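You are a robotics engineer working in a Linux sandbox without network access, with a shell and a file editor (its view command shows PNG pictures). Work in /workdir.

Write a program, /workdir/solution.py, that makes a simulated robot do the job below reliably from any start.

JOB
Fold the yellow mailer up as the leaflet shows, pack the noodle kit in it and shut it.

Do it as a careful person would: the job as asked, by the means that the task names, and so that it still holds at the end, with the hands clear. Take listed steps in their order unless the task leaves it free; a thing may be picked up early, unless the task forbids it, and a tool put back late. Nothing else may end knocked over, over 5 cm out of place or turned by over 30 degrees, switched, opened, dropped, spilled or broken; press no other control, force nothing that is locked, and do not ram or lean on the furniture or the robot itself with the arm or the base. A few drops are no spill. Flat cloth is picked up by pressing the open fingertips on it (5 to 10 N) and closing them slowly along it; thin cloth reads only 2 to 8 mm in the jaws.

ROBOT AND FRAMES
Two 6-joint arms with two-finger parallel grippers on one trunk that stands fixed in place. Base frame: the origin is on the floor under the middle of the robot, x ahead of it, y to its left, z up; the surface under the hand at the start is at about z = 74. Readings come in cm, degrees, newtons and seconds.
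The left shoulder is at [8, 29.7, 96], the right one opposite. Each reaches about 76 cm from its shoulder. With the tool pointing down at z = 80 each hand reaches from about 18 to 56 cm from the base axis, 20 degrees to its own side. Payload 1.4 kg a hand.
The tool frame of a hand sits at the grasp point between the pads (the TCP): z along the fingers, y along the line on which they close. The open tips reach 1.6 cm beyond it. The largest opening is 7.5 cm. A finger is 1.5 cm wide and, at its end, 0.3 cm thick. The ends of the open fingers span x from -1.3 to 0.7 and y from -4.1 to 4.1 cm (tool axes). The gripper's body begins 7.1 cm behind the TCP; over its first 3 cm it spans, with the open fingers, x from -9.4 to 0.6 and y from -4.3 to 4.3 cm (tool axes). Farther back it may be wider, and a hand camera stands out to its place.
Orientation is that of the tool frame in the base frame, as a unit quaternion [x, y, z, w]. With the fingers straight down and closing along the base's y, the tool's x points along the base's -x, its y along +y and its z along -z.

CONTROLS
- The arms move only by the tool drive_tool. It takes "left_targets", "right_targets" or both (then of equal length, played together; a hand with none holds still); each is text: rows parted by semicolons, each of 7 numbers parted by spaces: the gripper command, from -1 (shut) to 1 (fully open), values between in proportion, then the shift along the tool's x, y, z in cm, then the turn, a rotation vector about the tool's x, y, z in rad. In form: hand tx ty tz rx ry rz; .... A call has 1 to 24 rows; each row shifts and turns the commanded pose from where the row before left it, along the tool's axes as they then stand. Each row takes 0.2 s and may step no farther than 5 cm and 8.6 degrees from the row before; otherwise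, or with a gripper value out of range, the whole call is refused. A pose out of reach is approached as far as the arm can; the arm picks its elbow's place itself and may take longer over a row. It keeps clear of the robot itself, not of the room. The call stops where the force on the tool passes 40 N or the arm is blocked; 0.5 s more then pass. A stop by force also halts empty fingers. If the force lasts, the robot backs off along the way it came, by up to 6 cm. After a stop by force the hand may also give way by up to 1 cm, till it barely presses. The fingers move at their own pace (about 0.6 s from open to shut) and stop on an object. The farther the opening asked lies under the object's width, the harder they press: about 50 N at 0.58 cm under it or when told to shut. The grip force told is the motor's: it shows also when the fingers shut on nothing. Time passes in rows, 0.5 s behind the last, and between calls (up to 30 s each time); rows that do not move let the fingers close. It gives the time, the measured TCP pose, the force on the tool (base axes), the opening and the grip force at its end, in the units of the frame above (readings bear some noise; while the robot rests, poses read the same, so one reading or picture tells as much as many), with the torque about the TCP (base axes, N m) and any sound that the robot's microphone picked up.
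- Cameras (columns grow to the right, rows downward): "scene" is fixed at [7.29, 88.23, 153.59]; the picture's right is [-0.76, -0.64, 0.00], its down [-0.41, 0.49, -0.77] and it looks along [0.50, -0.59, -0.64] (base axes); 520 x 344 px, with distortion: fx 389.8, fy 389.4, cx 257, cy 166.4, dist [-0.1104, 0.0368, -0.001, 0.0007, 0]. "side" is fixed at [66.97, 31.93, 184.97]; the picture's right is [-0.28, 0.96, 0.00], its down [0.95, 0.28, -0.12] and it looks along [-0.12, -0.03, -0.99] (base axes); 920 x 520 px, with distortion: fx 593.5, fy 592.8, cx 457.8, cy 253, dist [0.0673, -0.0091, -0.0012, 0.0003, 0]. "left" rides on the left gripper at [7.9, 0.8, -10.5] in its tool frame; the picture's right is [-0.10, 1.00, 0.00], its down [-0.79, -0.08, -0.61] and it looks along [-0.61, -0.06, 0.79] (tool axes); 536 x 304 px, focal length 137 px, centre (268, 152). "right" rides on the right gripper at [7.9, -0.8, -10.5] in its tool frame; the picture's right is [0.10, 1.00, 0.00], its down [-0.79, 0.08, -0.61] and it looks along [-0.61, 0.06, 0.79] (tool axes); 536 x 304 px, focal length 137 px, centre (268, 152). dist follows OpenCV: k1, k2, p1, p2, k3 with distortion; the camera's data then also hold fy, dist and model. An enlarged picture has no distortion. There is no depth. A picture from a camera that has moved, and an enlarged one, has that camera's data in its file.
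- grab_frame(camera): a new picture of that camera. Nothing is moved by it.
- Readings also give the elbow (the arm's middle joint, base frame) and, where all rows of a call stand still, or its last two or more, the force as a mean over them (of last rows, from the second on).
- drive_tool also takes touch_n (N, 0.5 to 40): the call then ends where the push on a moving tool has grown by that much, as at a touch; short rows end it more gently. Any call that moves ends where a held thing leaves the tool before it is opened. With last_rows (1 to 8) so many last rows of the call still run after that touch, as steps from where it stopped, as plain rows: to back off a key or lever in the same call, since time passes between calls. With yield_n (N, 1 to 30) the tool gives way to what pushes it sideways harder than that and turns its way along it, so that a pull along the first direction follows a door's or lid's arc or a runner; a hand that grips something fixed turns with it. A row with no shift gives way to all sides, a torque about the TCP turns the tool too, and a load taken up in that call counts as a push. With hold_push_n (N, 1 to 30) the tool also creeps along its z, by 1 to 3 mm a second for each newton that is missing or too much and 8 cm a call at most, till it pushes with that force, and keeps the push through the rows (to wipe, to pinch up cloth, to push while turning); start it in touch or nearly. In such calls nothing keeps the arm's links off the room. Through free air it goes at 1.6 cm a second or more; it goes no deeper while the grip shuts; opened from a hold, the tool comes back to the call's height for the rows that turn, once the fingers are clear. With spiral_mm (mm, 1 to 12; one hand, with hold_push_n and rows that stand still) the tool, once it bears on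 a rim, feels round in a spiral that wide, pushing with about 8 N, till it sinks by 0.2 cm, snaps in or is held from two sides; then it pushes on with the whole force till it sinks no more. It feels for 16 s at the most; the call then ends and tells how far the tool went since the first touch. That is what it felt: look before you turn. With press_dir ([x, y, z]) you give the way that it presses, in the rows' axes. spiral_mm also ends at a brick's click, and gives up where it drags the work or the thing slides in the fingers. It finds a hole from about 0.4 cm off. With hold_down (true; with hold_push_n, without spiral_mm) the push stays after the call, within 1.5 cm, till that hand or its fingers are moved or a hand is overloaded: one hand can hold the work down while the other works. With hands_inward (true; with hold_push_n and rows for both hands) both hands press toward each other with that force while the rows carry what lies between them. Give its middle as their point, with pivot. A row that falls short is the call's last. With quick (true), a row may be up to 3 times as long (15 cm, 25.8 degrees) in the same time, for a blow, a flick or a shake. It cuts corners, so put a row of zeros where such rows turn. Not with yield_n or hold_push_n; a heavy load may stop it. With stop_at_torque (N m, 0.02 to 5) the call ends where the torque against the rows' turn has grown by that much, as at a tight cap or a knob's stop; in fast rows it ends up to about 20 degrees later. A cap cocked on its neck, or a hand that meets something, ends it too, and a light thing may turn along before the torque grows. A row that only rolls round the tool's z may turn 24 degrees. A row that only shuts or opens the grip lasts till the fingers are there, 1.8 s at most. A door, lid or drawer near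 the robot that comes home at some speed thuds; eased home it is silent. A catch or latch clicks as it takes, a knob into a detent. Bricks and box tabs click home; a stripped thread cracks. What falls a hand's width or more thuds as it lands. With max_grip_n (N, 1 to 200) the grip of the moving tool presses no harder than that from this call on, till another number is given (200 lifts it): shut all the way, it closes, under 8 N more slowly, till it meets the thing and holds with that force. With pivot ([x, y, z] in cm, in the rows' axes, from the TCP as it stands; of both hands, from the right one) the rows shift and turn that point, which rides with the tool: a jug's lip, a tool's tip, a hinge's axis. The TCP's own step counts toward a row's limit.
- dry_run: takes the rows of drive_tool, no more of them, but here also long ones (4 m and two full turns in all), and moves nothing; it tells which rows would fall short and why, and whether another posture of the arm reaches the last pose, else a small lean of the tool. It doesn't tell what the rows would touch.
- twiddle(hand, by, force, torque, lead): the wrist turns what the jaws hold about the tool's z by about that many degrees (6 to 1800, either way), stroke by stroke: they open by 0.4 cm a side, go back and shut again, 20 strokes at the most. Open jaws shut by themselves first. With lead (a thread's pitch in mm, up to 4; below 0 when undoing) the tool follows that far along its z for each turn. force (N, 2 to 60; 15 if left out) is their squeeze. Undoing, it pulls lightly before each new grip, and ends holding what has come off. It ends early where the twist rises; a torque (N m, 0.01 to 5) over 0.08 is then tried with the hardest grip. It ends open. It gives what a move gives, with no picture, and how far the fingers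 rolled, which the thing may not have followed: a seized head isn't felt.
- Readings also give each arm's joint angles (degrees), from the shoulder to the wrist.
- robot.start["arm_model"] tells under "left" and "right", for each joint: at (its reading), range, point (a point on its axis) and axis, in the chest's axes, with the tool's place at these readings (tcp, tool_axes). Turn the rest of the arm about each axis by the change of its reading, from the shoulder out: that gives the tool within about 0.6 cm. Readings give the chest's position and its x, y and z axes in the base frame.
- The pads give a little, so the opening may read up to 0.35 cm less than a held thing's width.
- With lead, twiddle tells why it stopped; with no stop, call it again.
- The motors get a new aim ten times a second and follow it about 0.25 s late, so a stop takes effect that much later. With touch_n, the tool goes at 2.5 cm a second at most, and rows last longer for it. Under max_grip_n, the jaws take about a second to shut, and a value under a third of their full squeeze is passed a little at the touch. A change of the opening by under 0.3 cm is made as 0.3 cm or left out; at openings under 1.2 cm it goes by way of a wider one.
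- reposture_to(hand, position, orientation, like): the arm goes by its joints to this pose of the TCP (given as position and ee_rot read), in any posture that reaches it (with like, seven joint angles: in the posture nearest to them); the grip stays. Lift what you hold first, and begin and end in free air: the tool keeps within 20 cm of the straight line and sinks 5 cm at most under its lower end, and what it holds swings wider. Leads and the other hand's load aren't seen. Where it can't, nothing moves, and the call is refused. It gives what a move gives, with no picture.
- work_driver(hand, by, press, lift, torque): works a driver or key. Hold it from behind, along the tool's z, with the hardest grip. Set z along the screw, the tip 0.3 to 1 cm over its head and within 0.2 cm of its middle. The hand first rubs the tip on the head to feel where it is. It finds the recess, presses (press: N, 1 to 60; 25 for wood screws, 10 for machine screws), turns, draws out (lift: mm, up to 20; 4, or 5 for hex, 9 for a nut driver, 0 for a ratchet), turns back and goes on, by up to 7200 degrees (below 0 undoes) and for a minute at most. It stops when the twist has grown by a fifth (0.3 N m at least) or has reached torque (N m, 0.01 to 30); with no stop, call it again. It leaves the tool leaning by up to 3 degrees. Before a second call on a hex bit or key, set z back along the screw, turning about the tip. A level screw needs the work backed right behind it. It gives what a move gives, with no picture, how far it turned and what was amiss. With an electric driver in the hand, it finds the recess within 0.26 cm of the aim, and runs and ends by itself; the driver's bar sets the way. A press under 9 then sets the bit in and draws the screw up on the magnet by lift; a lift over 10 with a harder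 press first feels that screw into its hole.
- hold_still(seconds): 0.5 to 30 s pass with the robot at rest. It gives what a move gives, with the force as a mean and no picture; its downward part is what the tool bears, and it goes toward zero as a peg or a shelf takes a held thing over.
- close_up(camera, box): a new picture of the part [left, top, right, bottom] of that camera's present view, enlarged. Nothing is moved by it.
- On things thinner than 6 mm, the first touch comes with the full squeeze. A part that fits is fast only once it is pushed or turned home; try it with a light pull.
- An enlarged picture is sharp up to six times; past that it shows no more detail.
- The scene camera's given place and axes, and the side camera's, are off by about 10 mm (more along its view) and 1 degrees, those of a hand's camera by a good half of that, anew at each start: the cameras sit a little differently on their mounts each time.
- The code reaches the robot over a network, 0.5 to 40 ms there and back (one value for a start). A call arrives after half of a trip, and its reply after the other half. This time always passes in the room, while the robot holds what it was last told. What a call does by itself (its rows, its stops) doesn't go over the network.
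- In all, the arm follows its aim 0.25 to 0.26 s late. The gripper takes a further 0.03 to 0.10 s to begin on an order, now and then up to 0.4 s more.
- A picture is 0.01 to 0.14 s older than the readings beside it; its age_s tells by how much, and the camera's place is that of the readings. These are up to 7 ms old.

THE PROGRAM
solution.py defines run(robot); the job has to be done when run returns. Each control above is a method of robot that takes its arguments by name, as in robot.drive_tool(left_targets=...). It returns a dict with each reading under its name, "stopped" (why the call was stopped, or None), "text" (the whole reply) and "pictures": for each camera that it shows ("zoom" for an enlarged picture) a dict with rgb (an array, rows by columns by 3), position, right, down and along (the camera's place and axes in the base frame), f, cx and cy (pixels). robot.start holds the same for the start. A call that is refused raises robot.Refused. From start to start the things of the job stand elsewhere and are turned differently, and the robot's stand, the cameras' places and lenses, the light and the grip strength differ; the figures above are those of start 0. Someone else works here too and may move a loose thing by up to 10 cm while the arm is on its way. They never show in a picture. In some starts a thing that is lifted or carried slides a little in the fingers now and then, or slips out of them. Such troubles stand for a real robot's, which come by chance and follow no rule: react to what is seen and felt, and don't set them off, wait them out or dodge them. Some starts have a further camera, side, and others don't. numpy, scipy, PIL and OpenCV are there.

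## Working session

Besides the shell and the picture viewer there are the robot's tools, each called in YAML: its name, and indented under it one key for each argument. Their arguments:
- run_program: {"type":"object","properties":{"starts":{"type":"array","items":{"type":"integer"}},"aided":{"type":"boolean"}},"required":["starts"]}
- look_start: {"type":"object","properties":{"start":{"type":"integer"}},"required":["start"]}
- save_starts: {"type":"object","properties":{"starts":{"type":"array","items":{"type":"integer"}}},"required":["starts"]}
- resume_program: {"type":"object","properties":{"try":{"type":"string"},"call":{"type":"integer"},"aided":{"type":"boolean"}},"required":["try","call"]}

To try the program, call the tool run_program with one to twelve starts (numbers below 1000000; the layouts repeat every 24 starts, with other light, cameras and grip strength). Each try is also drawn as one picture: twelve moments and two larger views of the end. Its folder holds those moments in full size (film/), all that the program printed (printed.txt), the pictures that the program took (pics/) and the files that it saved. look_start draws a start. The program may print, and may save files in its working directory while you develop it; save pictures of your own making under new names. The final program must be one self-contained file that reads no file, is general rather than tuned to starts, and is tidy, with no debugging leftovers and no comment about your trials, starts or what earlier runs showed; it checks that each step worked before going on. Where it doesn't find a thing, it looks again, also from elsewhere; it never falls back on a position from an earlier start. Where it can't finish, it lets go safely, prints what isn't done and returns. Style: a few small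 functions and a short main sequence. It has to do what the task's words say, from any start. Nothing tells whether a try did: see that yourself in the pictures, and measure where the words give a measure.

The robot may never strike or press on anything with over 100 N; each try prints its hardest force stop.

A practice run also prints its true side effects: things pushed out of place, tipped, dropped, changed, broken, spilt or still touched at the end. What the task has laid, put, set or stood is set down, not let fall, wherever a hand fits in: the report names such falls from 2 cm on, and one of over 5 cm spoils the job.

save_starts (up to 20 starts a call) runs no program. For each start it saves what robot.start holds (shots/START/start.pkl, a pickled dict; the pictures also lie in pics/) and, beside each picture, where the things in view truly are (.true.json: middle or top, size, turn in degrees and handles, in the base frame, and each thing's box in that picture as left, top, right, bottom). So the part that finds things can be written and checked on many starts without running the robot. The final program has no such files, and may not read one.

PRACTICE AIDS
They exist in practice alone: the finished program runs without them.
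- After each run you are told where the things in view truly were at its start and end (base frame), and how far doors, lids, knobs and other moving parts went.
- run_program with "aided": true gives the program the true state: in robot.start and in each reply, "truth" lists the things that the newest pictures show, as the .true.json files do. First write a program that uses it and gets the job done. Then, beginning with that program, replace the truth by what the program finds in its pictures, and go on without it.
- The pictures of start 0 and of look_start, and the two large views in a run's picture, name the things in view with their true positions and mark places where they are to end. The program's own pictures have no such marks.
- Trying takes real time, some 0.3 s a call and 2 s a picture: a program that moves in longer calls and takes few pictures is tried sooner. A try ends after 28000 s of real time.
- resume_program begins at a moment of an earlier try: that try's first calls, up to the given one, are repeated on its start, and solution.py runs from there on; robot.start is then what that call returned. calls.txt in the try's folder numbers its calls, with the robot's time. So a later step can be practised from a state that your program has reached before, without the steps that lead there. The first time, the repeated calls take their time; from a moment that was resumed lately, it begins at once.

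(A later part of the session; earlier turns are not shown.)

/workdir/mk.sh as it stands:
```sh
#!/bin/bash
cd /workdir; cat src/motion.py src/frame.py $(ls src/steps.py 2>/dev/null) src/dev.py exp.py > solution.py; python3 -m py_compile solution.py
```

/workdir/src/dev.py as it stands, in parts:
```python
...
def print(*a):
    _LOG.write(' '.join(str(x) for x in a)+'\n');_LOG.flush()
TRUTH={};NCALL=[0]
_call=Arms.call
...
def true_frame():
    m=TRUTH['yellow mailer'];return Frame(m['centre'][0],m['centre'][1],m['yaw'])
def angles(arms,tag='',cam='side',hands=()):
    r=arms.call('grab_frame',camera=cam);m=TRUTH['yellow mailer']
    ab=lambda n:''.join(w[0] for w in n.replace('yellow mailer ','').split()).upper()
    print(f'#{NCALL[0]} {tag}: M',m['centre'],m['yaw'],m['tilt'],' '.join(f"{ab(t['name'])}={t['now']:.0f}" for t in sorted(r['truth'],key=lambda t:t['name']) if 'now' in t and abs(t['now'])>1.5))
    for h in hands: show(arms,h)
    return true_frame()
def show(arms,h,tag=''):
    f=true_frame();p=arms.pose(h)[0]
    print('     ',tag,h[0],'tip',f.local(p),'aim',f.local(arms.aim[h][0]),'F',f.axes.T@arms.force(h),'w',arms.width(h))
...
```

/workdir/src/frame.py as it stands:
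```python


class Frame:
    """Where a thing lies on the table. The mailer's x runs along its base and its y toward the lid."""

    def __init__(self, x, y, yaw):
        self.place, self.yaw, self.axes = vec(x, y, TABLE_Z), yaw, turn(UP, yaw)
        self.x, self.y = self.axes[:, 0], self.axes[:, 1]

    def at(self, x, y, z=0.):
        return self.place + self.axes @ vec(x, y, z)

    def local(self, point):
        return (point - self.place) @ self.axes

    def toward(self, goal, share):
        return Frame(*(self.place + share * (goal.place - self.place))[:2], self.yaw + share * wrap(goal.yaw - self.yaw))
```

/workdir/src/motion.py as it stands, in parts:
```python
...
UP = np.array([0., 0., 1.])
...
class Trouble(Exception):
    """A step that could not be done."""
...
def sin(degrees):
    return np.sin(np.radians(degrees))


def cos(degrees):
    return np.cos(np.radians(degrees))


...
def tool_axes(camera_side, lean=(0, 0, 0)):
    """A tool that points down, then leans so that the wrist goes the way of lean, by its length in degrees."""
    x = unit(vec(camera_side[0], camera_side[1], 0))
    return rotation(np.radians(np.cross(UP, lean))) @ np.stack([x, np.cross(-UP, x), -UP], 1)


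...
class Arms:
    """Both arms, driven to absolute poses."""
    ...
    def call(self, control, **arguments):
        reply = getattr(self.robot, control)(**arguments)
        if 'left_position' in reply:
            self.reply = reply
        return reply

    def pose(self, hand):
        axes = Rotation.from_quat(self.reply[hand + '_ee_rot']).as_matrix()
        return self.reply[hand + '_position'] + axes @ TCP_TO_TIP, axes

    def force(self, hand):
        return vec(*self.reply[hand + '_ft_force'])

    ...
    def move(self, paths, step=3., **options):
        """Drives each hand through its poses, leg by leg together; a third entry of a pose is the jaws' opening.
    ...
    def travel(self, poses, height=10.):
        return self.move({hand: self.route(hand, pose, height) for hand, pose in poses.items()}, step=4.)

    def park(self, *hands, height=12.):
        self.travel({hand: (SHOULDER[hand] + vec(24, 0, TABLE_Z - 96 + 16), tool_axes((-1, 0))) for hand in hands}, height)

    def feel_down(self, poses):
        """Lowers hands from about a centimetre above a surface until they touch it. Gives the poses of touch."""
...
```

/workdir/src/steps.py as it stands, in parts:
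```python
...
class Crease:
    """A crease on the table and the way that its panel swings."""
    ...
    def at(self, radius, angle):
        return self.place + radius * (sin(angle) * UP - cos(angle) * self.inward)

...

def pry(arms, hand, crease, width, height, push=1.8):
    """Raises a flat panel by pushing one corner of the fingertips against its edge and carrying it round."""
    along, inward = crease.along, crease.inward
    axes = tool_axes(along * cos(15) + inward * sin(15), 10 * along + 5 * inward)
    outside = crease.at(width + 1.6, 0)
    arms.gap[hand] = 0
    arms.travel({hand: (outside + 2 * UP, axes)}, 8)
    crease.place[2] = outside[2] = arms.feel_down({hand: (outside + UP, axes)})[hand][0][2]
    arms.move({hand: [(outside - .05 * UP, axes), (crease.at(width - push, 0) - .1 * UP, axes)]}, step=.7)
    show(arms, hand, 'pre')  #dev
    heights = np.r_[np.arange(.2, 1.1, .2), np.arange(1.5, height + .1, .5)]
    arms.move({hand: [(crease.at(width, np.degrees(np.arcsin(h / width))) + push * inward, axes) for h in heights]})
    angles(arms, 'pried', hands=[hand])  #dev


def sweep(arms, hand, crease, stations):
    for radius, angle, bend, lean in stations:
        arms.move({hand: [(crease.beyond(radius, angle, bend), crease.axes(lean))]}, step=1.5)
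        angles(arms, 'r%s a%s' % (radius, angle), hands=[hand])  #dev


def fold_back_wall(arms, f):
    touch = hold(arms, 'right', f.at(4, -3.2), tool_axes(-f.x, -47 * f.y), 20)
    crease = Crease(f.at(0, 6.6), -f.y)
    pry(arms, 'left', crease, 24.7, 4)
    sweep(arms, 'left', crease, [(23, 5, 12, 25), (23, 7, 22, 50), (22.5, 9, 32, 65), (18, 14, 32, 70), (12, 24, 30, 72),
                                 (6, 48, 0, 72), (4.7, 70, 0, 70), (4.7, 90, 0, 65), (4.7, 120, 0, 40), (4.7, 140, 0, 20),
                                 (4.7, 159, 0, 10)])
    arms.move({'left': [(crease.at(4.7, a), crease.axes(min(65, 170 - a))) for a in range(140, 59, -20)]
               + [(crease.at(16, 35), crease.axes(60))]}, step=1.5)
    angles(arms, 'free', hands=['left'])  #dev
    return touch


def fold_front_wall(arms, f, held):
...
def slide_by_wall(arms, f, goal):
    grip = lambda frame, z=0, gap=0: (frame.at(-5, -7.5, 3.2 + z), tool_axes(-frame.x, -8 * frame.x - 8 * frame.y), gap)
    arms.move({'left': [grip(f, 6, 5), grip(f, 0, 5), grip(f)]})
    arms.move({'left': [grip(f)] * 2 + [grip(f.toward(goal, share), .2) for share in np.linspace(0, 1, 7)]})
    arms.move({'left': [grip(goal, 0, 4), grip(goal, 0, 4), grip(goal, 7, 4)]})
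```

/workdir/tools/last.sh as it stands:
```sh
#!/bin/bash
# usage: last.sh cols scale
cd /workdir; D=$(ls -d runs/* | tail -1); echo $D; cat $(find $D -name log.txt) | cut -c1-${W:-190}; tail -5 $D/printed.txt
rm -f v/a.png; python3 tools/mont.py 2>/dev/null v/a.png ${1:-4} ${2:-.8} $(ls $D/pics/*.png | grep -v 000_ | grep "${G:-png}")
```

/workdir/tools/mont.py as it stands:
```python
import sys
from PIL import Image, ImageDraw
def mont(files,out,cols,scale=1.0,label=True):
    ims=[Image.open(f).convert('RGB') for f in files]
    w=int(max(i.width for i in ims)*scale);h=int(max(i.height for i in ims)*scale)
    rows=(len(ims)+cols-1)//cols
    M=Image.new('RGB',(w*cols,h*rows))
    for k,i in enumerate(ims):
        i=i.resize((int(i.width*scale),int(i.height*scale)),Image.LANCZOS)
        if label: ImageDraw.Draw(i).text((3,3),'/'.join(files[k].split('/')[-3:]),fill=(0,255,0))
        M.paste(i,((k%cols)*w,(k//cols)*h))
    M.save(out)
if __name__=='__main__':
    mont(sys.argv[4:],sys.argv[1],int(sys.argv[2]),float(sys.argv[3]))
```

resume_program:
  try: "runs/016_start10"
  call: 52
  aided: true

```text
start 10: the program ran to its end; ended at 135 s after 82 calls; force stops 0; side effects: none; picture: runs/029_start10/film.png
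truly, at the start (base frame, cm): yellow mailer middle [37.1, 2.7, 74.1], turned -106.0 degrees; noodle kit middle [67.0, -23.2, 75.9], turned 130.0 degrees; yellow mailer inside top [37.5, 2.6, 74.2], turned -106.0 degrees; yellow mailer right inner wall middle [31.6, -16.9, 74.1], turned to 0.0 degrees (shut 90.0, open 0.0); yellow mailer right wall top middle [32.5, -13.7, 74.1], turned to 0.0 degrees (shut 90.0, open 0.0); yellow mailer right back ear middle [42.7, -12.7, 74.1], turned to 0.0 degrees (shut 90.0, open 0.0); yellow mailer right outer wall middle [33.4, -10.5, 74.1], turned to 0.0 degrees (shut 90.0, open 0.0); yellow mailer left front ear middle [31.5, 18.1, 74.1], turned to -0.0 degrees (shut 90.0, open 0.0); yellow mailer front wall middle [27.8, 5.3, 74.1], turned to 0.0 degrees (shut 90.0, open 0.0); yellow mailer left outer wall middle [40.8, 15.9, 74.1], turned to 0.0 degrees (shut 90.0, open 0.0); yellow mailer left wall top middle [41.7, 19.1, 74.1], turned to 0.0 degrees (shut 90.0, open 0.0); yellow mailer right lid wing middle [52.6, -14.3, 74.1], turned to 0.0 degrees (shut 90.0, open 0.0); yellow mailer left inner wall middle [42.6, 22.3, 74.1], turned to 0.0 degrees (shut 90.0, open 0.0); yellow mailer right front ear middle [24.3, -7.5, 74.1], turned to -0.0 degrees (shut 90.0, open 0.0); yellow mailer left back ear middle [49.9, 12.9, 74.1], turned to 0.0 degrees (shut 90.0, open 0.0); yellow mailer back wall middle [46.4, 0.1, 74.1], turned to -0.0 degrees (shut 90.0, open 0.0)
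truly, at the end (base frame, cm): yellow mailer middle [39.8, 0.7, 74.1], turned -12.0 degrees; noodle kit middle [67.0, -23.2, 75.9], turned 130.0 degrees; yellow mailer inside top [39.9, 1.0, 74.2], turned -12.0 degrees; yellow mailer left lid wing middle [30.9, 16.7, 84.8], turned to 0.4 degrees (shut 90.0, open 0.0); yellow mailer lid middle [42.7, 14.0, 84.6], turned to 3.0 degrees (shut 90.0, open 0.0); yellow mailer left back ear middle [28.6, 11.7, 76.4], turned to -3.1 degrees (shut 90.0, open 0.0); yellow mailer back wall middle [41.6, 8.9, 76.6], turned to 54.6 degrees (shut 90.0, open 0.0); yellow mailer left outer wall middle [26.4, 3.6, 74.1], turned to 0.0 degrees (shut 90.0, open 0.0); yellow mailer tuck flap middle [43.7, 18.5, 92.7], turned to 9.5 degrees (shut 90.0, open 0.0); yellow mailer left wall top middle [23.2, 4.3, 74.1], turned to 0.4 degrees (shut 90.0, open 0.0); yellow mailer left inner wall middle [20.0, 5.0, 74.1], turned to -0.0 degrees (shut 90.0, open 0.0); yellow mailer left front ear middle [24.8, -5.8, 74.1], turned to 0.1 degrees (shut 90.0, open 0.0); yellow mailer right lid wing middle [54.6, 11.5, 84.8], turned to 0.4 degrees (shut 90.0, open 0.0); yellow mailer front wall middle [37.7, -8.8, 74.1], turned to 0.0 degrees (shut 90.0, open 0.0); yellow mailer right back ear middle [54.6, 6.1, 76.4], turned to -3.1 degrees (shut 90.0, open 0.0); yellow mailer right outer wall middle [53.2, -2.3, 74.1], turned to 0.0 degrees (shut 90.0, open 0.0)
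truly, parts that move: yellow mailer right inner wall turns from 90 (shut) to 0 (open) degrees: 0 at the start, 0 to 0 on the way, 0 at the end; yellow mailer right wall top turns from 90 (shut) to 0 (open) degrees: 0 at the start, 0 to 0 on the way, -0 at the end; yellow mailer right back ear turns from 90 (shut) to 0 (open) degrees: 0 at the start, -11.9 to 0.3 on the way, -3.1 at the end; yellow mailer right outer wall turns from 90 (shut) to 0 (open) degrees: 0 at the start, 0 to 0 on the way, 0 at the end; yellow mailer left front ear turns from 90 (shut) to 0 (open) degrees: -0 at the start, -0 to 0.1 on the way, 0.1 at the end; yellow mailer front wall turns from 90 (shut) to 0 (open) degrees: 0 at the start, 0 to 0.1 on the way, 0 at the end; yellow mailer left outer wall turns from 90 (shut) to 0 (open) degrees: 0 at the start, 0 to 0 on the way, 0 at the end; yellow mailer left wall top turns from 90 (shut) to 0 (open) degrees: 0 at the start, 0 to 0.4 on the way, 0.4 at the end
```

```bash
cd /workdir; G=scene tools/last.sh 3 1
```

```text
runs/029_start10
#1 start: M [39.8, 0.1, 74.1] -10.0 0 
      pre l tip [ 0.18 31.28  0.24] aim [-0.05 29.19  0.05] F [1.56 6.67 0.5 ] w 0.0
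#17 pried: M [39.9, 0.4, 74.1] -10.0 0 BW=3 L=7 TF=4
       l tip [ 0.13 30.84  4.15] aim [-0.05 28.86  4.15] F [ 0.53  6.19 -0.1 ] w 0.0
#19 r23 a5: M [39.9, 0.4, 74.1] -10.0 0 BW=3 L=9 TF=4
       l tip [ 0.02 30.88  5.1 ] aim [-0.05 28.53  5.6 ] F [-2.22  5.09  1.5 ] w 0.0
#21 r23 a7: M [39.9, 0.3, 74.1] -10.0 0 BW=11 L=12 TF=23
       l tip [ 0.05 27.72  8.88] aim [-0.06 27.23  9.05] F [-1.38 -0.24  0.4 ] w 0.0
#23 r22.5 a9: M [39.9, 0.3, 74.1] -10.0 0 BW=20 L=15 TF=16
       l tip [-0.06 25.14 11.65] aim [-0.06 24.81 11.82] F [-1.39 -0.75  0.5 ] w 0.0
#25 r18 a14: M [39.9, 0.3, 74.1] -10.0 0 BW=26 L=15 TF=12
       l tip [-0.09 20.89  9.86] aim [-0.06 20.6  10.14] F [-0.41  1.76 -0.3 ] w 0.0
#27 r12 a24: M [39.9, 0.3, 74.1] -10.0 0 BW=31 L=13 TF=11
       l tip [ 0.06 15.83  7.11] aim [-0.06 15.46  7.37] F [ 1.59  0.79 -1.5 ] w 0.0
#29 r6 a48: M [39.9, 0.3, 74.1] -10.0 0 BW=45 L=3 TF=11
       l tip [ 0.35 10.76  4.75] aim [-0.06 10.4   4.61] F [ 0.12  1.65 -0.1 ] w 0.0
#31 r4.7 a70: M [39.9, 0.3, 74.1] -10.0 0 BW=64 L=3 TF=11
       l tip [0.21 8.35 4.35] aim [-0.06  7.99  4.57] F [ 1.57  4.34 -1.3 ] w 0.0
#33 r4.7 a90: M [39.9, 0.3, 74.1] -10.0 0 BW=84 L=3 TF=11
       l tip [0.26 6.9  4.61] aim [-0.06  6.39  4.85] F [1.05 3.23 0.  ] w 0.0
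#35 r4.7 a120: M [39.9, 0.3, 74.1] -10.0 0 BW=114 L=3 TF=11
       l tip [0.08 4.62 4.19] aim [-0.06  4.04  4.22] F [-0.41  1.76  1.2 ] w 0.0
#37 r4.7 a140: M [39.9, 0.3, 74.1] -10.0 0 BW=132 L=3 TF=11
       l tip [0.21 3.27 3.47] aim [-0.06  2.79  3.17] F [-1.68  2.04  1.5 ] w 0.0
#39 r4.7 a159: M [39.9, 0.3, 74.1] -10.0 0 BW=145 LBE=-12 RBE=-12 TF=10
       l tip [0.1  2.54 2.59] aim [-0.06  2.    1.84] F [-1.94  3.52 13.  ] w 0.0
#41 free: M [39.9, 0.3, 74.1] -10.0 0 BW=68 L=4 RBE=-3 TF=9
       l tip [ 0.06 19.46  9.51] aim [-0.06 19.49  9.33] F [-1.1  -0.09  0.4 ] w 0.0
#42 back: M [39.9, 0.3, 74.1] -10.0 0 BW=68 L=4 RBE=-3 TF=9
#51 handed over: M [39.9, 0.3, 74.1] -10.0 0 BW=68 LBE=-3 L=4 RBE=-3
       l tip [-5.07  1.64  0.33] aim [-6.2   2.33 -0.81] F [ 1.31 -1.09 21.5 ] w 0.0
       r tip [ 3.9  -3.36  7.05] aim [ 3.94 -3.41  6.78] F [ 0.79  0.14 -1.5 ] w 0.0
      pre r tip [  5.07 -11.34   0.41] aim [  5.   -11.     0.02] F [-0.6  -1.22  1.5 ] w 0.0
#61 pried: M [39.9, 0.3, 74.1] -10.0 0 BW=68 LBE=-3 L=4 RBE=-3
       r tip [ 5.21 -8.57  5.51] aim [ 5.   -8.47  5.12] F [-0.68 -0.73  0.9 ] w 0.0
#63 r4.7 a75: M [39.9, 0.3, 74.1] -10.0 0 BW=68 LBE=-3 L=4
       r tip [ 5.12 -7.93  4.78] aim [ 5.   -7.82  4.66] F [ 0.66 -0.29 -1.1 ] w 0.0
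#65 r4.7 a100: M [39.9, 0.3, 74.1] -10.0 0 BW=68 LBE=-3 L=4 RBE=-3
       r tip [ 5.05 -5.98  4.95] aim [ 5.   -5.78  4.75] F [-0.48  0.42  0.7 ] w 0.0
#67 r4.7 a130: M [39.9, 0.3, 74.1] -10.0 0 BW=68 LBE=-3 L=4 RBE=-3
       r tip [ 4.94 -3.73  3.83] aim [ 5.   -3.58  3.72] F [-1.84 -1.64  1.1 ] w 0.0
#69 r4.7 a150: M [39.9, 0.3, 74.1] -10.0 0 BW=68 LBE=-3 L=4 RBE=-3
       r tip [ 4.97 -2.62  2.72] aim [ 5.   -2.53  2.47] F [-0.9  -0.67  1.2 ] w 0.0
#71 r4.7 a159: M [39.9, 0.3, 74.1] -10.0 0 BW=68 LBE=-3 L=4 RBE=-3
       r tip [ 5.03 -2.36  2.07] aim [ 5.   -2.21  1.8 ] F [-0.34 -0.97  0.6 ] w 0.0
#73 free: M [39.9, 0.3, 74.1] -10.0 0 BW=68 LBE=-3 L=4 RBE=-3
       r tip [  5.03 -15.6    8.03] aim [  5.   -15.79   7.83] F [ 0.42  0.48 -0.6 ] w 0.0
#76 front: M [39.9, 0.3, 74.1] -10.0 0 BW=68 LBE=-3 L=4 RBE=-3 TF=10
#81 slid: M [39.8, 0.7, 74.1] -12.0 0 BW=55 LBE=-3 L=3 RBE=-3 TF=10
```

```bash
cd /workdir && python3 - <<'EOF'
s=open('src/steps.py').read()
old=s[s.index("def pry("):s.index("def sweep")]
new='''def feel_edge(arms, hand, start, axes, inward, reach):
    """Slides a fingertip lightly along the table until an edge stops it. Gives the aim and the place of the tip."""
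    aim = start.copy()
    for _ in range(int(reach / .5)):
        aim = aim + .5 * inward
        arms.move({hand: [(aim, axes)]})
        tip = arms.pose(hand)[0]
        show(arms, hand, 'feel')  #dev
        if (aim - tip) @ inward > 1.7:
            return aim, tip
        aim[2] -= np.clip(tip[2] - start[2], -.1, .3)
    return None, None


def pry(arms, hand, crease, width, height):
    """Raises a flat panel by pushing one corner of the fingertips against its edge and carrying it round."""
    along, inward = crease.along, crease.inward
    axes = tool_axes(along * cos(15) + inward * sin(15), 10 * along + 5 * inward)
    outside = crease.at(width + 2.4, 0)
    arms.gap[hand] = 0
    arms.travel({hand: (outside + 2 * UP, axes)}, 8)
    crease.place[2] = outside[2] = arms.feel_down({hand: (outside + UP, axes)})[hand][0][2]
    aim, tip = feel_edge(arms, hand, outside, axes, inward, 6)
    if aim is None:
        raise Trouble('no edge')
    push = aim - crease.at(width, 0)
    heights = np.r_[np.arange(.2, 1.1, .2), np.arange(1.5, height + .1, .5)]
    arms.move({hand: [(crease.at(width, np.degrees(np.arcsin(h / width))) + push, axes) for h in heights]})
    angles(arms, 'pried', hands=[hand])  #dev


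'''
s=s.replace(old,new).replace("(4.7, 159, 0, 10)","(4.7, 156, 0, 10)")
open('src/steps.py','w').write(s)
EOF
sed -n 88,96p runs/029*/calls.txt
cat > exp.py <<'EOF'
def run(robot):
    arms=Arms(robot);f=angles(arms,'start');arms.park('left')
    held=fold_back_wall(arms,f);f=angles(arms,'back')
    fold_front_wall(arms,f,held);f=angles(arms,'front')
    arms.call('grab_frame',camera='scene')
    slide_by_wall(arms,f,Frame(41,2,-90));f=angles(arms,'slid')
    arms.call('grab_frame',camera='scene')
EOF
sed -i "s/        angles(arms, 'r%s a%s' % (radius, angle), hands=\[hand\])  #dev/        if VERBOSE or angle>145: angles(arms, 'r%s a%s' % (radius, angle), hands=[hand])  #dev/" src/steps.py; sed -i 's/^TRUTH={};/VERBOSE=False;TRUTH={};/' src/dev.py
./mk.sh
```

```text
88 83.6 s drive_tool
89 83.6 s grab_frame
90 84.6 s drive_tool
91 84.6 s grab_frame
92 89.4 s drive_tool
93 89.4 s grab_frame
94 89.4 s grab_frame
95 94.2 s drive_tool
96 95.9 s drive_tool
```

resume_program:
  try: "runs/016_start10"
  call: 52
  aided: true

```text
start 10: the program ran to its end; ended at 141 s after 81 calls; force stops 0; side effects: none; picture: runs/030_start10/film.png
truly, at the start (base frame, cm): yellow mailer middle [37.1, 2.7, 74.1], turned -106.0 degrees; noodle kit middle [67.0, -23.2, 75.9], turned 130.0 degrees; yellow mailer inside top [37.5, 2.6, 74.2], turned -106.0 degrees; yellow mailer right inner wall middle [31.6, -16.9, 74.1], turned to 0.0 degrees (shut 90.0, open 0.0); yellow mailer right wall top middle [32.5, -13.7, 74.1], turned to 0.0 degrees (shut 90.0, open 0.0); yellow mailer right back ear middle [42.7, -12.7, 74.1], turned to 0.0 degrees (shut 90.0, open 0.0); yellow mailer right outer wall middle [33.4, -10.5, 74.1], turned to 0.0 degrees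 (shut 90.0, open 0.0); yellow mailer left front ear middle [31.5, 18.1, 74.1], turned to -0.0 degrees (shut 90.0, open 0.0); yellow mailer front wall middle [27.8, 5.3, 74.1], turned to 0.0 degrees (shut 90.0, open 0.0); yellow mailer left outer wall middle [40.8, 15.9, 74.1], turned to 0.0 degrees (shut 90.0, open 0.0); yellow mailer left wall top middle [41.7, 19.1, 74.1], turned to 0.0 degrees (shut 90.0, open 0.0); yellow mailer right lid wing middle [52.6, -14.3, 74.1], turned to 0.0 degrees (shut 90.0, open 0.0); yellow mailer left inner wall middle [42.6, 22.3, 74.1], turned to 0.0 degrees (shut 90.0, open 0.0); yellow mailer right front ear middle [24.3, -7.5, 74.1], turned to -0.0 degrees (shut 90.0, open 0.0); yellow mailer left back ear middle [49.9, 12.9, 74.1], turned to 0.0 degrees (shut 90.0, open 0.0); yellow mailer back wall middle [46.4, 0.1, 74.1], turned to -0.0 degrees (shut 90.0, open 0.0)
truly, at the end (base frame, cm): yellow mailer middle [39.9, 0.7, 74.1], turned -14.0 degrees; noodle kit middle [67.0, -23.2, 75.9], turned 130.0 degrees; yellow mailer inside top [40.0, 1.1, 74.2], turned -14.0 degrees; yellow mailer left lid wing middle [31.3, 16.7, 85.0], turned to 0.2 degrees (shut 90.0, open 0.0); yellow mailer lid middle [43.1, 13.7, 84.8], turned to 10.3 degrees (shut 90.0, open 0.0); yellow mailer left back ear middle [29.0, 12.1, 76.4], turned to -0.8 degrees (shut 90.0, open 0.0); yellow mailer back wall middle [41.9, 9.0, 76.6], turned to 52.3 degrees (shut 90.0, open 0.0); yellow mailer left outer wall middle [26.6, 4.0, 74.1], turned to 0.0 degrees (shut 90.0, open 0.0); yellow mailer tuck flap middle [44.1, 17.9, 93.0], turned to -0.4 degrees (shut 90.0, open 0.0); yellow mailer left wall top middle [23.3, 4.8, 74.1], turned to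 0.3 degrees (shut 90.0, open 0.0); yellow mailer left inner wall middle [20.1, 5.6, 74.1], turned to -0.1 degrees (shut 90.0, open 0.0); yellow mailer left front ear middle [24.7, -5.4, 74.1], turned to 0.1 degrees (shut 90.0, open 0.0); yellow mailer front wall middle [37.6, -8.7, 74.1], turned to 0.4 degrees (shut 90.0, open 0.0); yellow mailer right lid wing middle [54.9, 10.9, 85.0], turned to -1.0 degrees (shut 90.0, open 0.0); yellow mailer right back ear middle [54.8, 5.7, 76.4], turned to -0.8 degrees (shut 90.0, open 0.0); yellow mailer right outer wall middle [53.2, -2.6, 74.1], turned to 0.0 degrees (shut 90.0, open 0.0)
truly, parts that move: yellow mailer right inner wall turns from 90 (shut) to 0 (open) degrees: 0 at the start, 0 to 0 on the way, 0 at the end; yellow mailer right wall top turns from 90 (shut) to 0 (open) degrees: 0 at the start, 0 to 0 on the way, -0 at the end; yellow mailer right back ear turns from 90 (shut) to 0 (open) degrees: 0 at the start, -6.4 to 0.3 on the way, -0.8 at the end; yellow mailer right outer wall turns from 90 (shut) to 0 (open) degrees: 0 at the start, 0 to 0.2 on the way, 0 at the end; yellow mailer left front ear turns from 90 (shut) to 0 (open) degrees: -0 at the start, -0 to 0.1 on the way, 0.1 at the end; yellow mailer front wall turns from 90 (shut) to 0 (open) degrees: 0 at the start, 0 to 0.4 on the way, 0.4 at the end; yellow mailer left outer wall turns from 90 (shut) to 0 (open) degrees: 0 at the start, 0 to 0.1 on the way, 0 at the end; yellow mailer left wall top turns from 90 (shut) to 0 (open) degrees: 0 at the start, 0 to 0.4 on the way, 0.3 at the end
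```

```bash
cd /workdir; G=scene tools/last.sh 3 1
```

```text
runs/030_start10
#1 start: M [39.8, 0.1, 74.1] -10.0 0 
      feel l tip [-0.   33.24  0.22] aim [-0.05 32.89  0.12] F [1.15 0.41 3.8 ] w 0.0
      feel l tip [ 0.   33.1   0.22] aim [-0.05 32.39  0.02] F [1.05 2.11 4.4 ] w 0.0
      feel l tip [ 0.04 32.83  0.19] aim [-0.05 31.89 -0.08] F [-0.11  2.93  4.  ] w 0.0
      feel l tip [ 0.06 32.76  0.19] aim [-0.05 31.39 -0.14] F [1.43 3.4  5.  ] w 0.0
      feel l tip [ 0.09 32.41  0.19] aim [-0.05 30.89 -0.21] F [-1.14  4.17  4.3 ] w 0.0
      feel l tip [ 0.11 32.19  0.17] aim [-0.05 30.39 -0.28] F [1.18 5.39 4.8 ] w 0.0
#23 pried: M [39.9, 0.4, 74.1] -10.0 0 BW=4 L=5
       l tip [ 0.19 31.23  3.69] aim [-0.05 30.06  3.72] F [ 0.49  1.81 -1.  ] w 0.0
#35 r4.7 a156: M [39.9, 0.1, 74.1] -10.0 0 BW=142 LBE=-6 L=6 RBE=-6
       l tip [0.11 2.84 2.65] aim [-0.1   2.29  2.03] F [-1.91  3.32  9.8 ] w 0.0
#37 free: M [39.9, 0.1, 74.1] -10.0 0 BW=68 L=12
       l tip [-0.1  19.63  9.49] aim [-0.1  19.69  9.3 ] F [-0.59 -0.71 -0.3 ] w 0.0
#38 back: M [39.9, 0.1, 74.1] -10.0 0 BW=68 L=12
#47 handed over: M [39.8, 0.1, 74.1] -10.0 0 BW=68 L=12
       l tip [-5.09  1.64  0.31] aim [-6.1   2.36 -0.8 ] F [ 1.18 -1.52 21.7 ] w 0.0
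       r tip [ 4.04 -3.39  6.8 ] aim [ 4.   -3.2   6.76] F [-0.68 -0.73 -1.  ] w 0.0
      feel r tip [  5.31 -14.75   0.46] aim [  5.1  -14.68   0.13] F [-0.63 -1.03 -0.2 ] w 0.0
      feel r tip [  5.26 -14.19   0.2 ] aim [  5.1  -14.18  -0.17] F [-0.27 -1.37  0.8 ] w 0.0
      feel r tip [  5.23 -14.1    0.17] aim [  5.1  -13.68  -0.24] F [-0.89 -1.27  2.  ] w 0.0
      feel r tip [  5.21 -14.03   0.17] aim [  5.1  -13.18  -0.28] F [-0.59 -2.44  2.4 ] w 0.0
      feel r tip [  5.16 -13.84   0.14] aim [  5.1  -12.68  -0.32] F [-1.43 -4.01  3.4 ] w 0.0
      feel r tip [  5.13 -13.69   0.14] aim [  5.1  -12.18  -0.33] F [ 1.38 -3.82  4.4 ] w 0.0
      feel r tip [  5.1  -13.54   0.13] aim [  5.1  -11.68  -0.34] F [-0.64 -3.87  5.2 ] w 0.0
#63 pried: M [39.8, 0.1, 74.1] -10.0 0 BW=68 L=12
       r tip [ 5.29 -9.51  4.93] aim [ 5.1  -9.15  4.66] F [ 0.07 -0.39 -0.1 ] w 0.0
#68 r4.7 a150: M [39.8, 0.1, 74.1] -10.0 0 BW=68 L=12
       r tip [ 5.01 -2.66  2.72] aim [ 5.1  -2.51  2.48] F [-1.05 -1.51  0.2 ] w 0.0
#70 r4.7 a159: M [39.8, 0.1, 74.1] -10.0 0 BW=68 L=12
       r tip [ 5.05 -2.26  2.19] aim [ 5.1  -2.19  1.81] F [ 0.03 -0.2   0.1 ] w 0.0
#72 free: M [39.8, 0.1, 74.1] -10.0 0 BW=68 L=12
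       r tip [  4.98 -15.7    8.03] aim [  5.1  -15.78   7.84] F [-0.14  0.79 -0.7 ] w 0.0
#75 front: M [39.8, 0.1, 74.1] -10.0 0 BW=68 L=12
#80 slid: M [39.9, 0.7, 74.1] -14.0 0 BW=52 L=10
```

```bash
cd /workdir && python3 - <<'EOF'
s=open('src/steps.py').read()
old=s[s.index("def feel_edge("):s.index("def sweep")]
new='''def pry(arms, hand, crease, width, height, push=2.2):
    """Raises a flat panel by pushing one corner of the fingertips against its edge and carrying it round."""
    along, inward = crease.along, crease.inward
    axes = tool_axes(along * cos(15) + inward * sin(15), 10 * along + 5 * inward)
    outside = crease.at(width + 1.6, 0)
    arms.gap[hand] = 0
    arms.travel({hand: (outside + 2 * UP, axes)}, 8)
    crease.place[2] = outside[2] = arms.feel_down({hand: (outside + UP, axes)})[hand][0][2]
    arc = lambda heights: [(crease.at(width, np.degrees(np.arcsin(h / width))) + push * inward, axes) for h in heights]
    arms.move({hand: [(outside - .4 * UP, axes)] + arc([-.4])}, step=.7)
    show(arms, hand, 'pre')  #dev
    arms.move({hand: arc(np.r_[np.arange(-.3, .9, .12), 1.1, 1.5, 2])})
    angles(arms, 'pried', hands=[hand])  #dev
    if (arms.aim[hand][0] - arms.pose(hand)[0]) @ inward < .8:
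        raise Trouble('no edge')
    arms.move({hand: arc(np.arange(2.5, height + .1, .5))})


'''
s=s.replace(old,new)
open('src/steps.py','w').write(s)
EOF
./mk.sh
```

```text
(no output)
```

resume_program:
  try: "runs/016_start10"
  call: 52
  aided: true

```text
start 10: the program crashed; ended at 116 s after 53 calls; force stops 0; side effects: kit is still touched; picture: runs/031_start10/film.png
truly, at the start (base frame, cm): yellow mailer middle [37.1, 2.7, 74.1], turned -106.0 degrees; noodle kit middle [67.0, -23.2, 75.9], turned 130.0 degrees; yellow mailer inside top [37.5, 2.6, 74.2], turned -106.0 degrees; yellow mailer right inner wall middle [31.6, -16.9, 74.1], turned to 0.0 degrees (shut 90.0, open 0.0); yellow mailer right wall top middle [32.5, -13.7, 74.1], turned to 0.0 degrees (shut 90.0, open 0.0); yellow mailer right back ear middle [42.7, -12.7, 74.1], turned to 0.0 degrees (shut 90.0, open 0.0); yellow mailer right outer wall middle [33.4, -10.5, 74.1], turned to 0.0 degrees (shut 90.0, open 0.0); yellow mailer left front ear middle [31.5, 18.1, 74.1], turned to -0.0 degrees (shut 90.0, open 0.0); yellow mailer front wall middle [27.8, 5.3, 74.1], turned to 0.0 degrees (shut 90.0, open 0.0); yellow mailer left outer wall middle [40.8, 15.9, 74.1], turned to 0.0 degrees (shut 90.0, open 0.0); yellow mailer left wall top middle [41.7, 19.1, 74.1], turned to 0.0 degrees (shut 90.0, open 0.0); yellow mailer right lid wing middle [52.6, -14.3, 74.1], turned to 0.0 degrees (shut 90.0, open 0.0); yellow mailer left inner wall middle [42.6, 22.3, 74.1], turned to 0.0 degrees (shut 90.0, open 0.0); yellow mailer right front ear middle [24.3, -7.5, 74.1], turned to -0.0 degrees (shut 90.0, open 0.0); yellow mailer left back ear middle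 [49.9, 12.9, 74.1], turned to 0.0 degrees (shut 90.0, open 0.0); yellow mailer back wall middle [46.4, 0.1, 74.1], turned to -0.0 degrees (shut 90.0, open 0.0)
truly, at the end (base frame, cm): yellow mailer middle [39.8, 0.1, 74.1], turned -10.0 degrees; noodle kit middle [67.0, -23.2, 75.9], turned 130.0 degrees; yellow mailer inside top [39.9, 0.5, 74.2], turned -10.0 degrees; yellow mailer front wall middle [38.1, -9.4, 74.1], turned to 0.7 degrees (shut 90.0, open 0.0); yellow mailer back wall middle [41.2, 7.6, 77.0], turned to 70.4 degrees (shut 90.0, open 0.0); yellow mailer right front ear middle [51.3, -11.6, 74.1], turned to 0.2 degrees (shut 90.0, open 0.0); yellow mailer left outer wall middle [26.3, 2.5, 74.1], turned to 0.0 degrees (shut 90.0, open 0.0); yellow mailer left back ear middle [28.1, 9.9, 76.9], turned to -0.8 degrees (shut 90.0, open 0.0); yellow mailer left wall top middle [23.1, 3.1, 74.1], turned to 0.4 degrees (shut 90.0, open 0.0); yellow mailer lid middle [41.5, 9.3, 86.4], turned to 13.5 degrees (shut 90.0, open 0.0); yellow mailer left lid wing middle [29.6, 11.5, 86.6], turned to 0.4 degrees (shut 90.0, open 0.0); yellow mailer right outer wall middle [53.3, -2.3, 74.1], turned to 0.0 degrees (shut 90.0, open 0.0); yellow mailer left front ear middle [25.1, -7.0, 74.1], turned to 0.1 degrees (shut 90.0, open 0.0); yellow mailer left inner wall middle [19.8, 3.7, 74.1], turned to -0.0 degrees (shut 90.0, open 0.0); yellow mailer right wall top middle [56.6, -2.9, 74.1], turned to -0.0 degrees (shut 90.0, open 0.0); yellow mailer right back ear middle [54.3, 5.3, 76.9], turned to -0.8 degrees (shut 90.0, open 0.0)
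truly, parts that move: yellow mailer right inner wall turns from 90 (shut) to 0 (open) degrees: 0 at the start, 0 to 0 on the way, 0 at the end; yellow mailer right wall top turns from 90 (shut) to 0 (open) degrees: 0 at the start, 0 to 0 on the way, -0 at the end; yellow mailer right back ear turns from 90 (shut) to 0 (open) degrees: 0 at the start, -7.7 to 0.3 on the way, -0.8 at the end; yellow mailer right outer wall turns from 90 (shut) to 0 (open) degrees: 0 at the start, 0 to 0 on the way, 0 at the end; yellow mailer left front ear turns from 90 (shut) to 0 (open) degrees: -0 at the start, -0 to 0.1 on the way, 0.1 at the end; yellow mailer front wall turns from 90 (shut) to 0 (open) degrees: 0 at the start, 0 to 0.7 on the way, 0.7 at the end; yellow mailer left outer wall turns from 90 (shut) to 0 (open) degrees: 0 at the start, 0 to 0 on the way, 0 at the end; yellow mailer left wall top turns from 90 (shut) to 0 (open) degrees: 0 at the start, 0 to 0.4 on the way, 0.4 at the end
Traceback (most recent call last):
  File "solution.py", line 358, in run
    fold_front_wall(arms,f,held);f=angles(arms,'front')
    ~~~~~~~~~~~~~~~^^^^^^^^^^^^^
  File "solution.py", line 308, in fold_front_wall
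    pry(arms, 'right', crease, 6.2, 5)
    ~~~^^^^^^^^^^^^^^^^^^^^^^^^^^^^^^^
  File "solution.py", line 278, in pry
    raise Trouble('no edge')
<run_path>.Trouble: no edge
```

```bash
cd /workdir; G=scene tools/last.sh 3 1
```

```text
runs/031_start10
#1 start: M [39.8, 0.1, 74.1] -10.0 0 
      pre l tip [ 0.08 31.22  0.16] aim [-0.03 28.69 -0.26] F [0.51 8.62 3.  ] w 0.0
#18 pried: M [39.9, 0.3, 74.1] -10.0 0 L=4 TF=3
       l tip [-0.15 31.17  2.2 ] aim [-0.06 28.8   2.14] F [0.26 6.04 0.6 ] w 0.0
#31 r4.7 a156: M [39.9, 0.1, 74.1] -10.0 0 BW=143 LBE=-8 L=5 RBE=-8
       l tip [-0.03  2.68  2.71] aim [-0.1   2.29  2.05] F [-1.48  3.19 12.3 ] w 0.0
#33 free: M [39.8, 0.1, 74.1] -10.0 0 BW=70 L=14
       l tip [ 0.01 19.58  9.55] aim [-0.   19.71  9.32] F [-1.18 -0.21 -0.1 ] w 0.0
#34 back: M [39.8, 0.1, 74.1] -10.0 0 BW=70 L=14
#43 handed over: M [39.8, 0.1, 74.1] -10.0 0 BW=70 L=14
       l tip [-5.14  1.74  0.27] aim [-6.19  2.34 -0.8 ] F [ 0.38 -0.44 23.2 ] w 0.0
       r tip [ 3.84 -3.3   6.86] aim [ 4.   -3.2   6.75] F [ 0.95  0.37 -0.6 ] w 0.0
      pre r tip [  4.88 -11.98   0.17] aim [  5.   -10.59  -0.3 ] F [-0.46 -4.85  1.7 ] w 0.0
#53 pried: M [39.8, 0.1, 74.1] -10.0 0 BW=70 L=14
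       r tip [  5.12 -10.6    2.15] aim [  5.   -10.27   2.1 ] F [ 1.02 -0.02 -0.6 ] w 0.0
    pry(arms, 'right', crease, 6.2, 5)
    ~~~^^^^^^^^^^^^^^^^^^^^^^^^^^^^^^^
  File "solution.py", line 278, in pry
    raise Trouble('no edge')
<run_path>.Trouble: no edge
```

```bash
cd /workdir && sed -n 93,99p runs/031*/calls.txt; cat > exp.py <<'EOF'
def run(robot):
    arms=Arms(robot);f=angles(arms,'start');hand='right'
    z=lambda:arms.call('close_up',camera='right',box=[243,133,293,171])
    crease=Crease(f.at(5,-6.6),f.y);width=6.2;push=2.2
    along, inward = crease.along, crease.inward
    axes = tool_axes(along * cos(15) + inward * sin(15), 10 * along + 5 * inward)
    outside = crease.at(width + 1.6, 0)
    arms.travel({hand: (outside + 2 * UP, axes)}, 8)
    crease.place[2] = outside[2] = arms.feel_down({hand: (outside + UP, axes)})[hand][0][2]
    show(arms, hand, 'touch');z()
    arc = lambda heights: [(crease.at(width, np.degrees(np.arcsin(h / width))) + push * inward, axes) for h in heights]
    arms.move({hand: [(outside - .4 * UP, axes)] + arc([-.4])}, step=.7)
    show(arms, hand, 'pre');z()
    for h in (-.25,-.1,.05,.2,.35,.5,.8):
        arms.move({hand: arc([h])});angles(arms, 'h%s'%h, hands=[hand]);z()
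EOF
./mk.sh
```

```text
93 102.2 s drive_tool
94 103.7 s drive_tool
95 103.7 s grab_frame
96 106.5 s drive_tool
97 107.2 s drive_tool
98 108.0 s drive_tool
99 108.7 s drive_tool
```

resume_program:
  try: "runs/031_start10"
  call: 95
  aided: true

```text
start 10: the program ran to its end; ended at 119 s after 32 calls; force stops 0; side effects: kit is still touched; picture: runs/032_start10/film.png
truly, at the start (base frame, cm): yellow mailer middle [37.1, 2.7, 74.1], turned -106.0 degrees; noodle kit middle [67.0, -23.2, 75.9], turned 130.0 degrees; yellow mailer inside top [37.5, 2.6, 74.2], turned -106.0 degrees; yellow mailer right inner wall middle [31.6, -16.9, 74.1], turned to 0.0 degrees (shut 90.0, open 0.0); yellow mailer right wall top middle [32.5, -13.7, 74.1], turned to 0.0 degrees (shut 90.0, open 0.0); yellow mailer right back ear middle [42.7, -12.7, 74.1], turned to 0.0 degrees (shut 90.0, open 0.0); yellow mailer right outer wall middle [33.4, -10.5, 74.1], turned to 0.0 degrees (shut 90.0, open 0.0); yellow mailer left front ear middle [31.5, 18.1, 74.1], turned to -0.0 degrees (shut 90.0, open 0.0); yellow mailer front wall middle [27.8, 5.3, 74.1], turned to 0.0 degrees (shut 90.0, open 0.0); yellow mailer left outer wall middle [40.8, 15.9, 74.1], turned to 0.0 degrees (shut 90.0, open 0.0); yellow mailer left wall top middle [41.7, 19.1, 74.1], turned to 0.0 degrees (shut 90.0, open 0.0); yellow mailer right lid wing middle [52.6, -14.3, 74.1], turned to 0.0 degrees (shut 90.0, open 0.0); yellow mailer left inner wall middle [42.6, 22.3, 74.1], turned to 0.0 degrees (shut 90.0, open 0.0); yellow mailer right front ear middle [24.3, -7.5, 74.1], turned to -0.0 degrees (shut 90.0, open 0.0); yellow mailer left back ear middle [49.9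, 12.9, 74.1], turned to 0.0 degrees (shut 90.0, open 0.0); yellow mailer back wall middle [46.4, 0.1, 74.1], turned to -0.0 degrees (shut 90.0, open 0.0)
truly, at the end (base frame, cm): yellow mailer middle [39.8, 0.1, 74.1], turned -10.0 degrees; noodle kit middle [67.0, -23.2, 75.9], turned 130.0 degrees; yellow mailer inside top [39.9, 0.5, 74.2], turned -10.0 degrees; yellow mailer front wall middle [38.1, -9.4, 74.1], turned to 0.6 degrees (shut 90.0, open 0.0); yellow mailer back wall middle [41.2, 7.6, 77.0], turned to 70.4 degrees (shut 90.0, open 0.0); yellow mailer right front ear middle [51.3, -11.6, 74.1], turned to 0.2 degrees (shut 90.0, open 0.0); yellow mailer left outer wall middle [26.3, 2.5, 74.1], turned to 0.0 degrees (shut 90.0, open 0.0); yellow mailer left back ear middle [28.1, 9.9, 76.9], turned to -0.8 degrees (shut 90.0, open 0.0); yellow mailer left wall top middle [23.1, 3.1, 74.1], turned to 0.4 degrees (shut 90.0, open 0.0); yellow mailer lid middle [41.5, 9.3, 86.4], turned to 13.5 degrees (shut 90.0, open 0.0); yellow mailer left lid wing middle [29.5, 11.5, 86.6], turned to 0.4 degrees (shut 90.0, open 0.0); yellow mailer right outer wall middle [53.3, -2.3, 74.1], turned to 0.0 degrees (shut 90.0, open 0.0); yellow mailer left front ear middle [25.1, -7.0, 74.1], turned to 0.1 degrees (shut 90.0, open 0.0); yellow mailer left inner wall middle [19.8, 3.7, 74.1], turned to -0.0 degrees (shut 90.0, open 0.0); yellow mailer right wall top middle [56.6, -2.9, 74.1], turned to -0.0 degrees (shut 90.0, open 0.0); yellow mailer right back ear middle [54.3, 5.3, 76.9], turned to -0.8 degrees (shut 90.0, open 0.0)
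truly, parts that move: yellow mailer right inner wall turns from 90 (shut) to 0 (open) degrees: 0 at the start, 0 to 0 on the way, 0 at the end; yellow mailer right wall top turns from 90 (shut) to 0 (open) degrees: 0 at the start, 0 to 0 on the way, -0 at the end; yellow mailer right back ear turns from 90 (shut) to 0 (open) degrees: 0 at the start, -7.7 to 0.3 on the way, -0.8 at the end; yellow mailer right outer wall turns from 90 (shut) to 0 (open) degrees: 0 at the start, 0 to 0 on the way, 0 at the end; yellow mailer left front ear turns from 90 (shut) to 0 (open) degrees: -0 at the start, -0 to 0.1 on the way, 0.1 at the end; yellow mailer front wall turns from 90 (shut) to 0 (open) degrees: 0 at the start, 0 to 2 on the way, 0.6 at the end; yellow mailer left outer wall turns from 90 (shut) to 0 (open) degrees: 0 at the start, 0 to 0 on the way, 0 at the end; yellow mailer left wall top turns from 90 (shut) to 0 (open) degrees: 0 at the start, 0 to 0.4 on the way, 0.4 at the end
```

```bash
cd /workdir; G=zoom tools/last.sh 3 .7
```

```text
runs/032_start10
#1 start: M [39.8, 0.1, 74.1] -10.0 0 BW=70 L=14
      touch r tip [  4.98 -14.28   0.07] aim [  5.  -14.4  -0.5] F [-1.22 -1.13  8.2 ] w 0.0
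      pre r tip [  4.82 -12.17   0.12] aim [  5.   -10.59  -0.33] F [-1.29 -4.19  4.7 ] w 0.0
#13 h-0.25: M [39.8, 0.1, 74.1] -10.0 0 BW=70 L=14
       r tip [  4.83 -12.18   0.15] aim [  5.   -10.59  -0.18] F [ 0.36 -3.19  3.5 ] w 0.0
#16 h-0.1: M [39.8, 0.1, 74.1] -10.0 0 BW=70 L=14
       r tip [  4.84 -12.17   0.17] aim [  5.   -10.6   -0.03] F [-0.17 -2.47  3.4 ] w 0.0
#19 h0.05: M [39.8, 0.1, 74.1] -10.0 0 BW=70 L=14
       r tip [  4.86 -11.98   0.26] aim [  5.   -10.6    0.12] F [ 1.53 -1.76  1.2 ] w 0.0
#22 h0.2: M [39.8, 0.1, 74.1] -10.0 0 BW=70 L=14
       r tip [  4.87 -11.97   0.27] aim [  5.   -10.6    0.27] F [-0.12 -3.37 -1.  ] w 0.0
#25 h0.35: M [39.8, 0.1, 74.1] -10.0 0 BW=70 L=14
       r tip [  4.86 -11.99   0.34] aim [  5.   -10.59   0.42] F [-0.01 -2.84 -0.8 ] w 0.0
#28 h0.5: M [39.8, 0.1, 74.1] -10.0 0 BW=70 FW=2 L=14
       r tip [  4.87 -11.99   0.47] aim [  5.   -10.58   0.57] F [-0.06 -2.55 -0.2 ] w 0.0
#31 h0.8: M [39.8, 0.1, 74.1] -10.0 0 BW=70 L=14
       r tip [  4.93 -11.52   0.78] aim [  5.   -10.55   0.87] F [-0.38  0.44 -0.6 ] w 0.0
```

View /workdir/v/a.png

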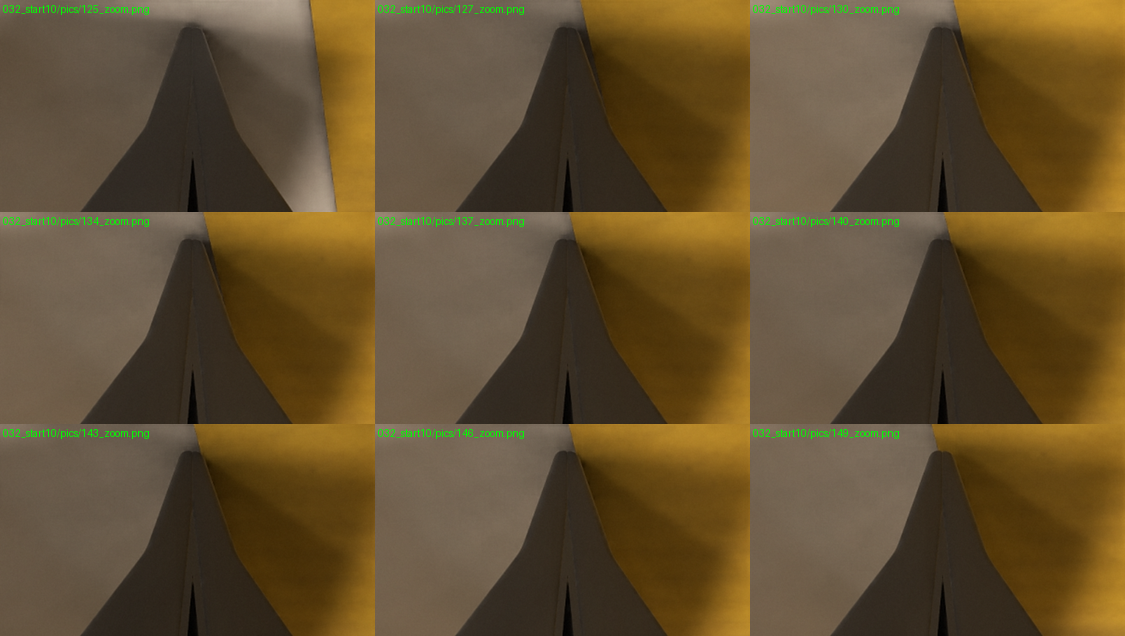

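```bash
cd /workdir && cat > exp.py <<'EOF'
def run(robot):
    arms=Arms(robot);f=angles(arms,'start');hand='right'
    for name,gap,yaw,tilt,lean,push in (('corner',0,15,10,-5,3.0),('corner',0,15,10,-5,3.8),('corner',0,15,10,5,2.6),('pad',2.5,0,0,14,1.8),('pad',2.5,0,0,14,2.6),('pad',2.5,10,10,14,1.8),('pad',2.5,10,10,14,2.6),('pad',2.5,10,10,25,1.8),('pad',2.5,10,10,25,2.6),('pad',2.5,0,10,20,1.8),('pad',2.5,10,10,35,2.2),('closed',0,15,10,25,2.6)):
        crease=Crease(f.at(5,-6.6),f.y);width=6.2
        along, inward = crease.along, crease.inward
        axes = tool_axes(along * cos(yaw) + inward * sin(yaw), tilt * along - lean * inward)
        off=axes[:,1]*np.sign(axes[:,1]@inward)*gap/2
        outside = crease.at(width + 1.6, 0)
        arms.gap[hand]=gap
        arms.travel({hand: (outside + off+2 * UP, axes)}, 3)
        crease.place[2] = outside[2] = arms.feel_down({hand: (outside + off + UP, axes)})[hand][0][2]-off[2]
        arc = lambda heights: [(crease.at(width, np.degrees(np.arcsin(h / width))) + push * inward+off, axes) for h in heights]
        arms.move({hand: [(outside +off- .4 * UP, axes)] + arc([-.4])}, step=.7)
        F0=f.axes.T@arms.force(hand)
        arms.move({hand: arc(np.arange(-.3, 1.45, .12))})
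        arms.call('grab_frame',camera='side');f=true_frame()
        print(name,gap,yaw,tilt,lean,push,'FW',TRUTH['front wall']['now'],'F0',F0,'F',f.axes.T@arms.force(hand),'lag %.2f'%((arms.aim[hand][0] - arms.pose(hand)[0]) @ inward))
        arms.move({hand:[(outside+off+UP,axes)]})
        arms.call('grab_frame',camera='side');print('    after',TRUTH['front wall']['now'],TRUTH['yellow mailer']['centre'])
EOF
./mk.sh
```

```text
(no output)
```

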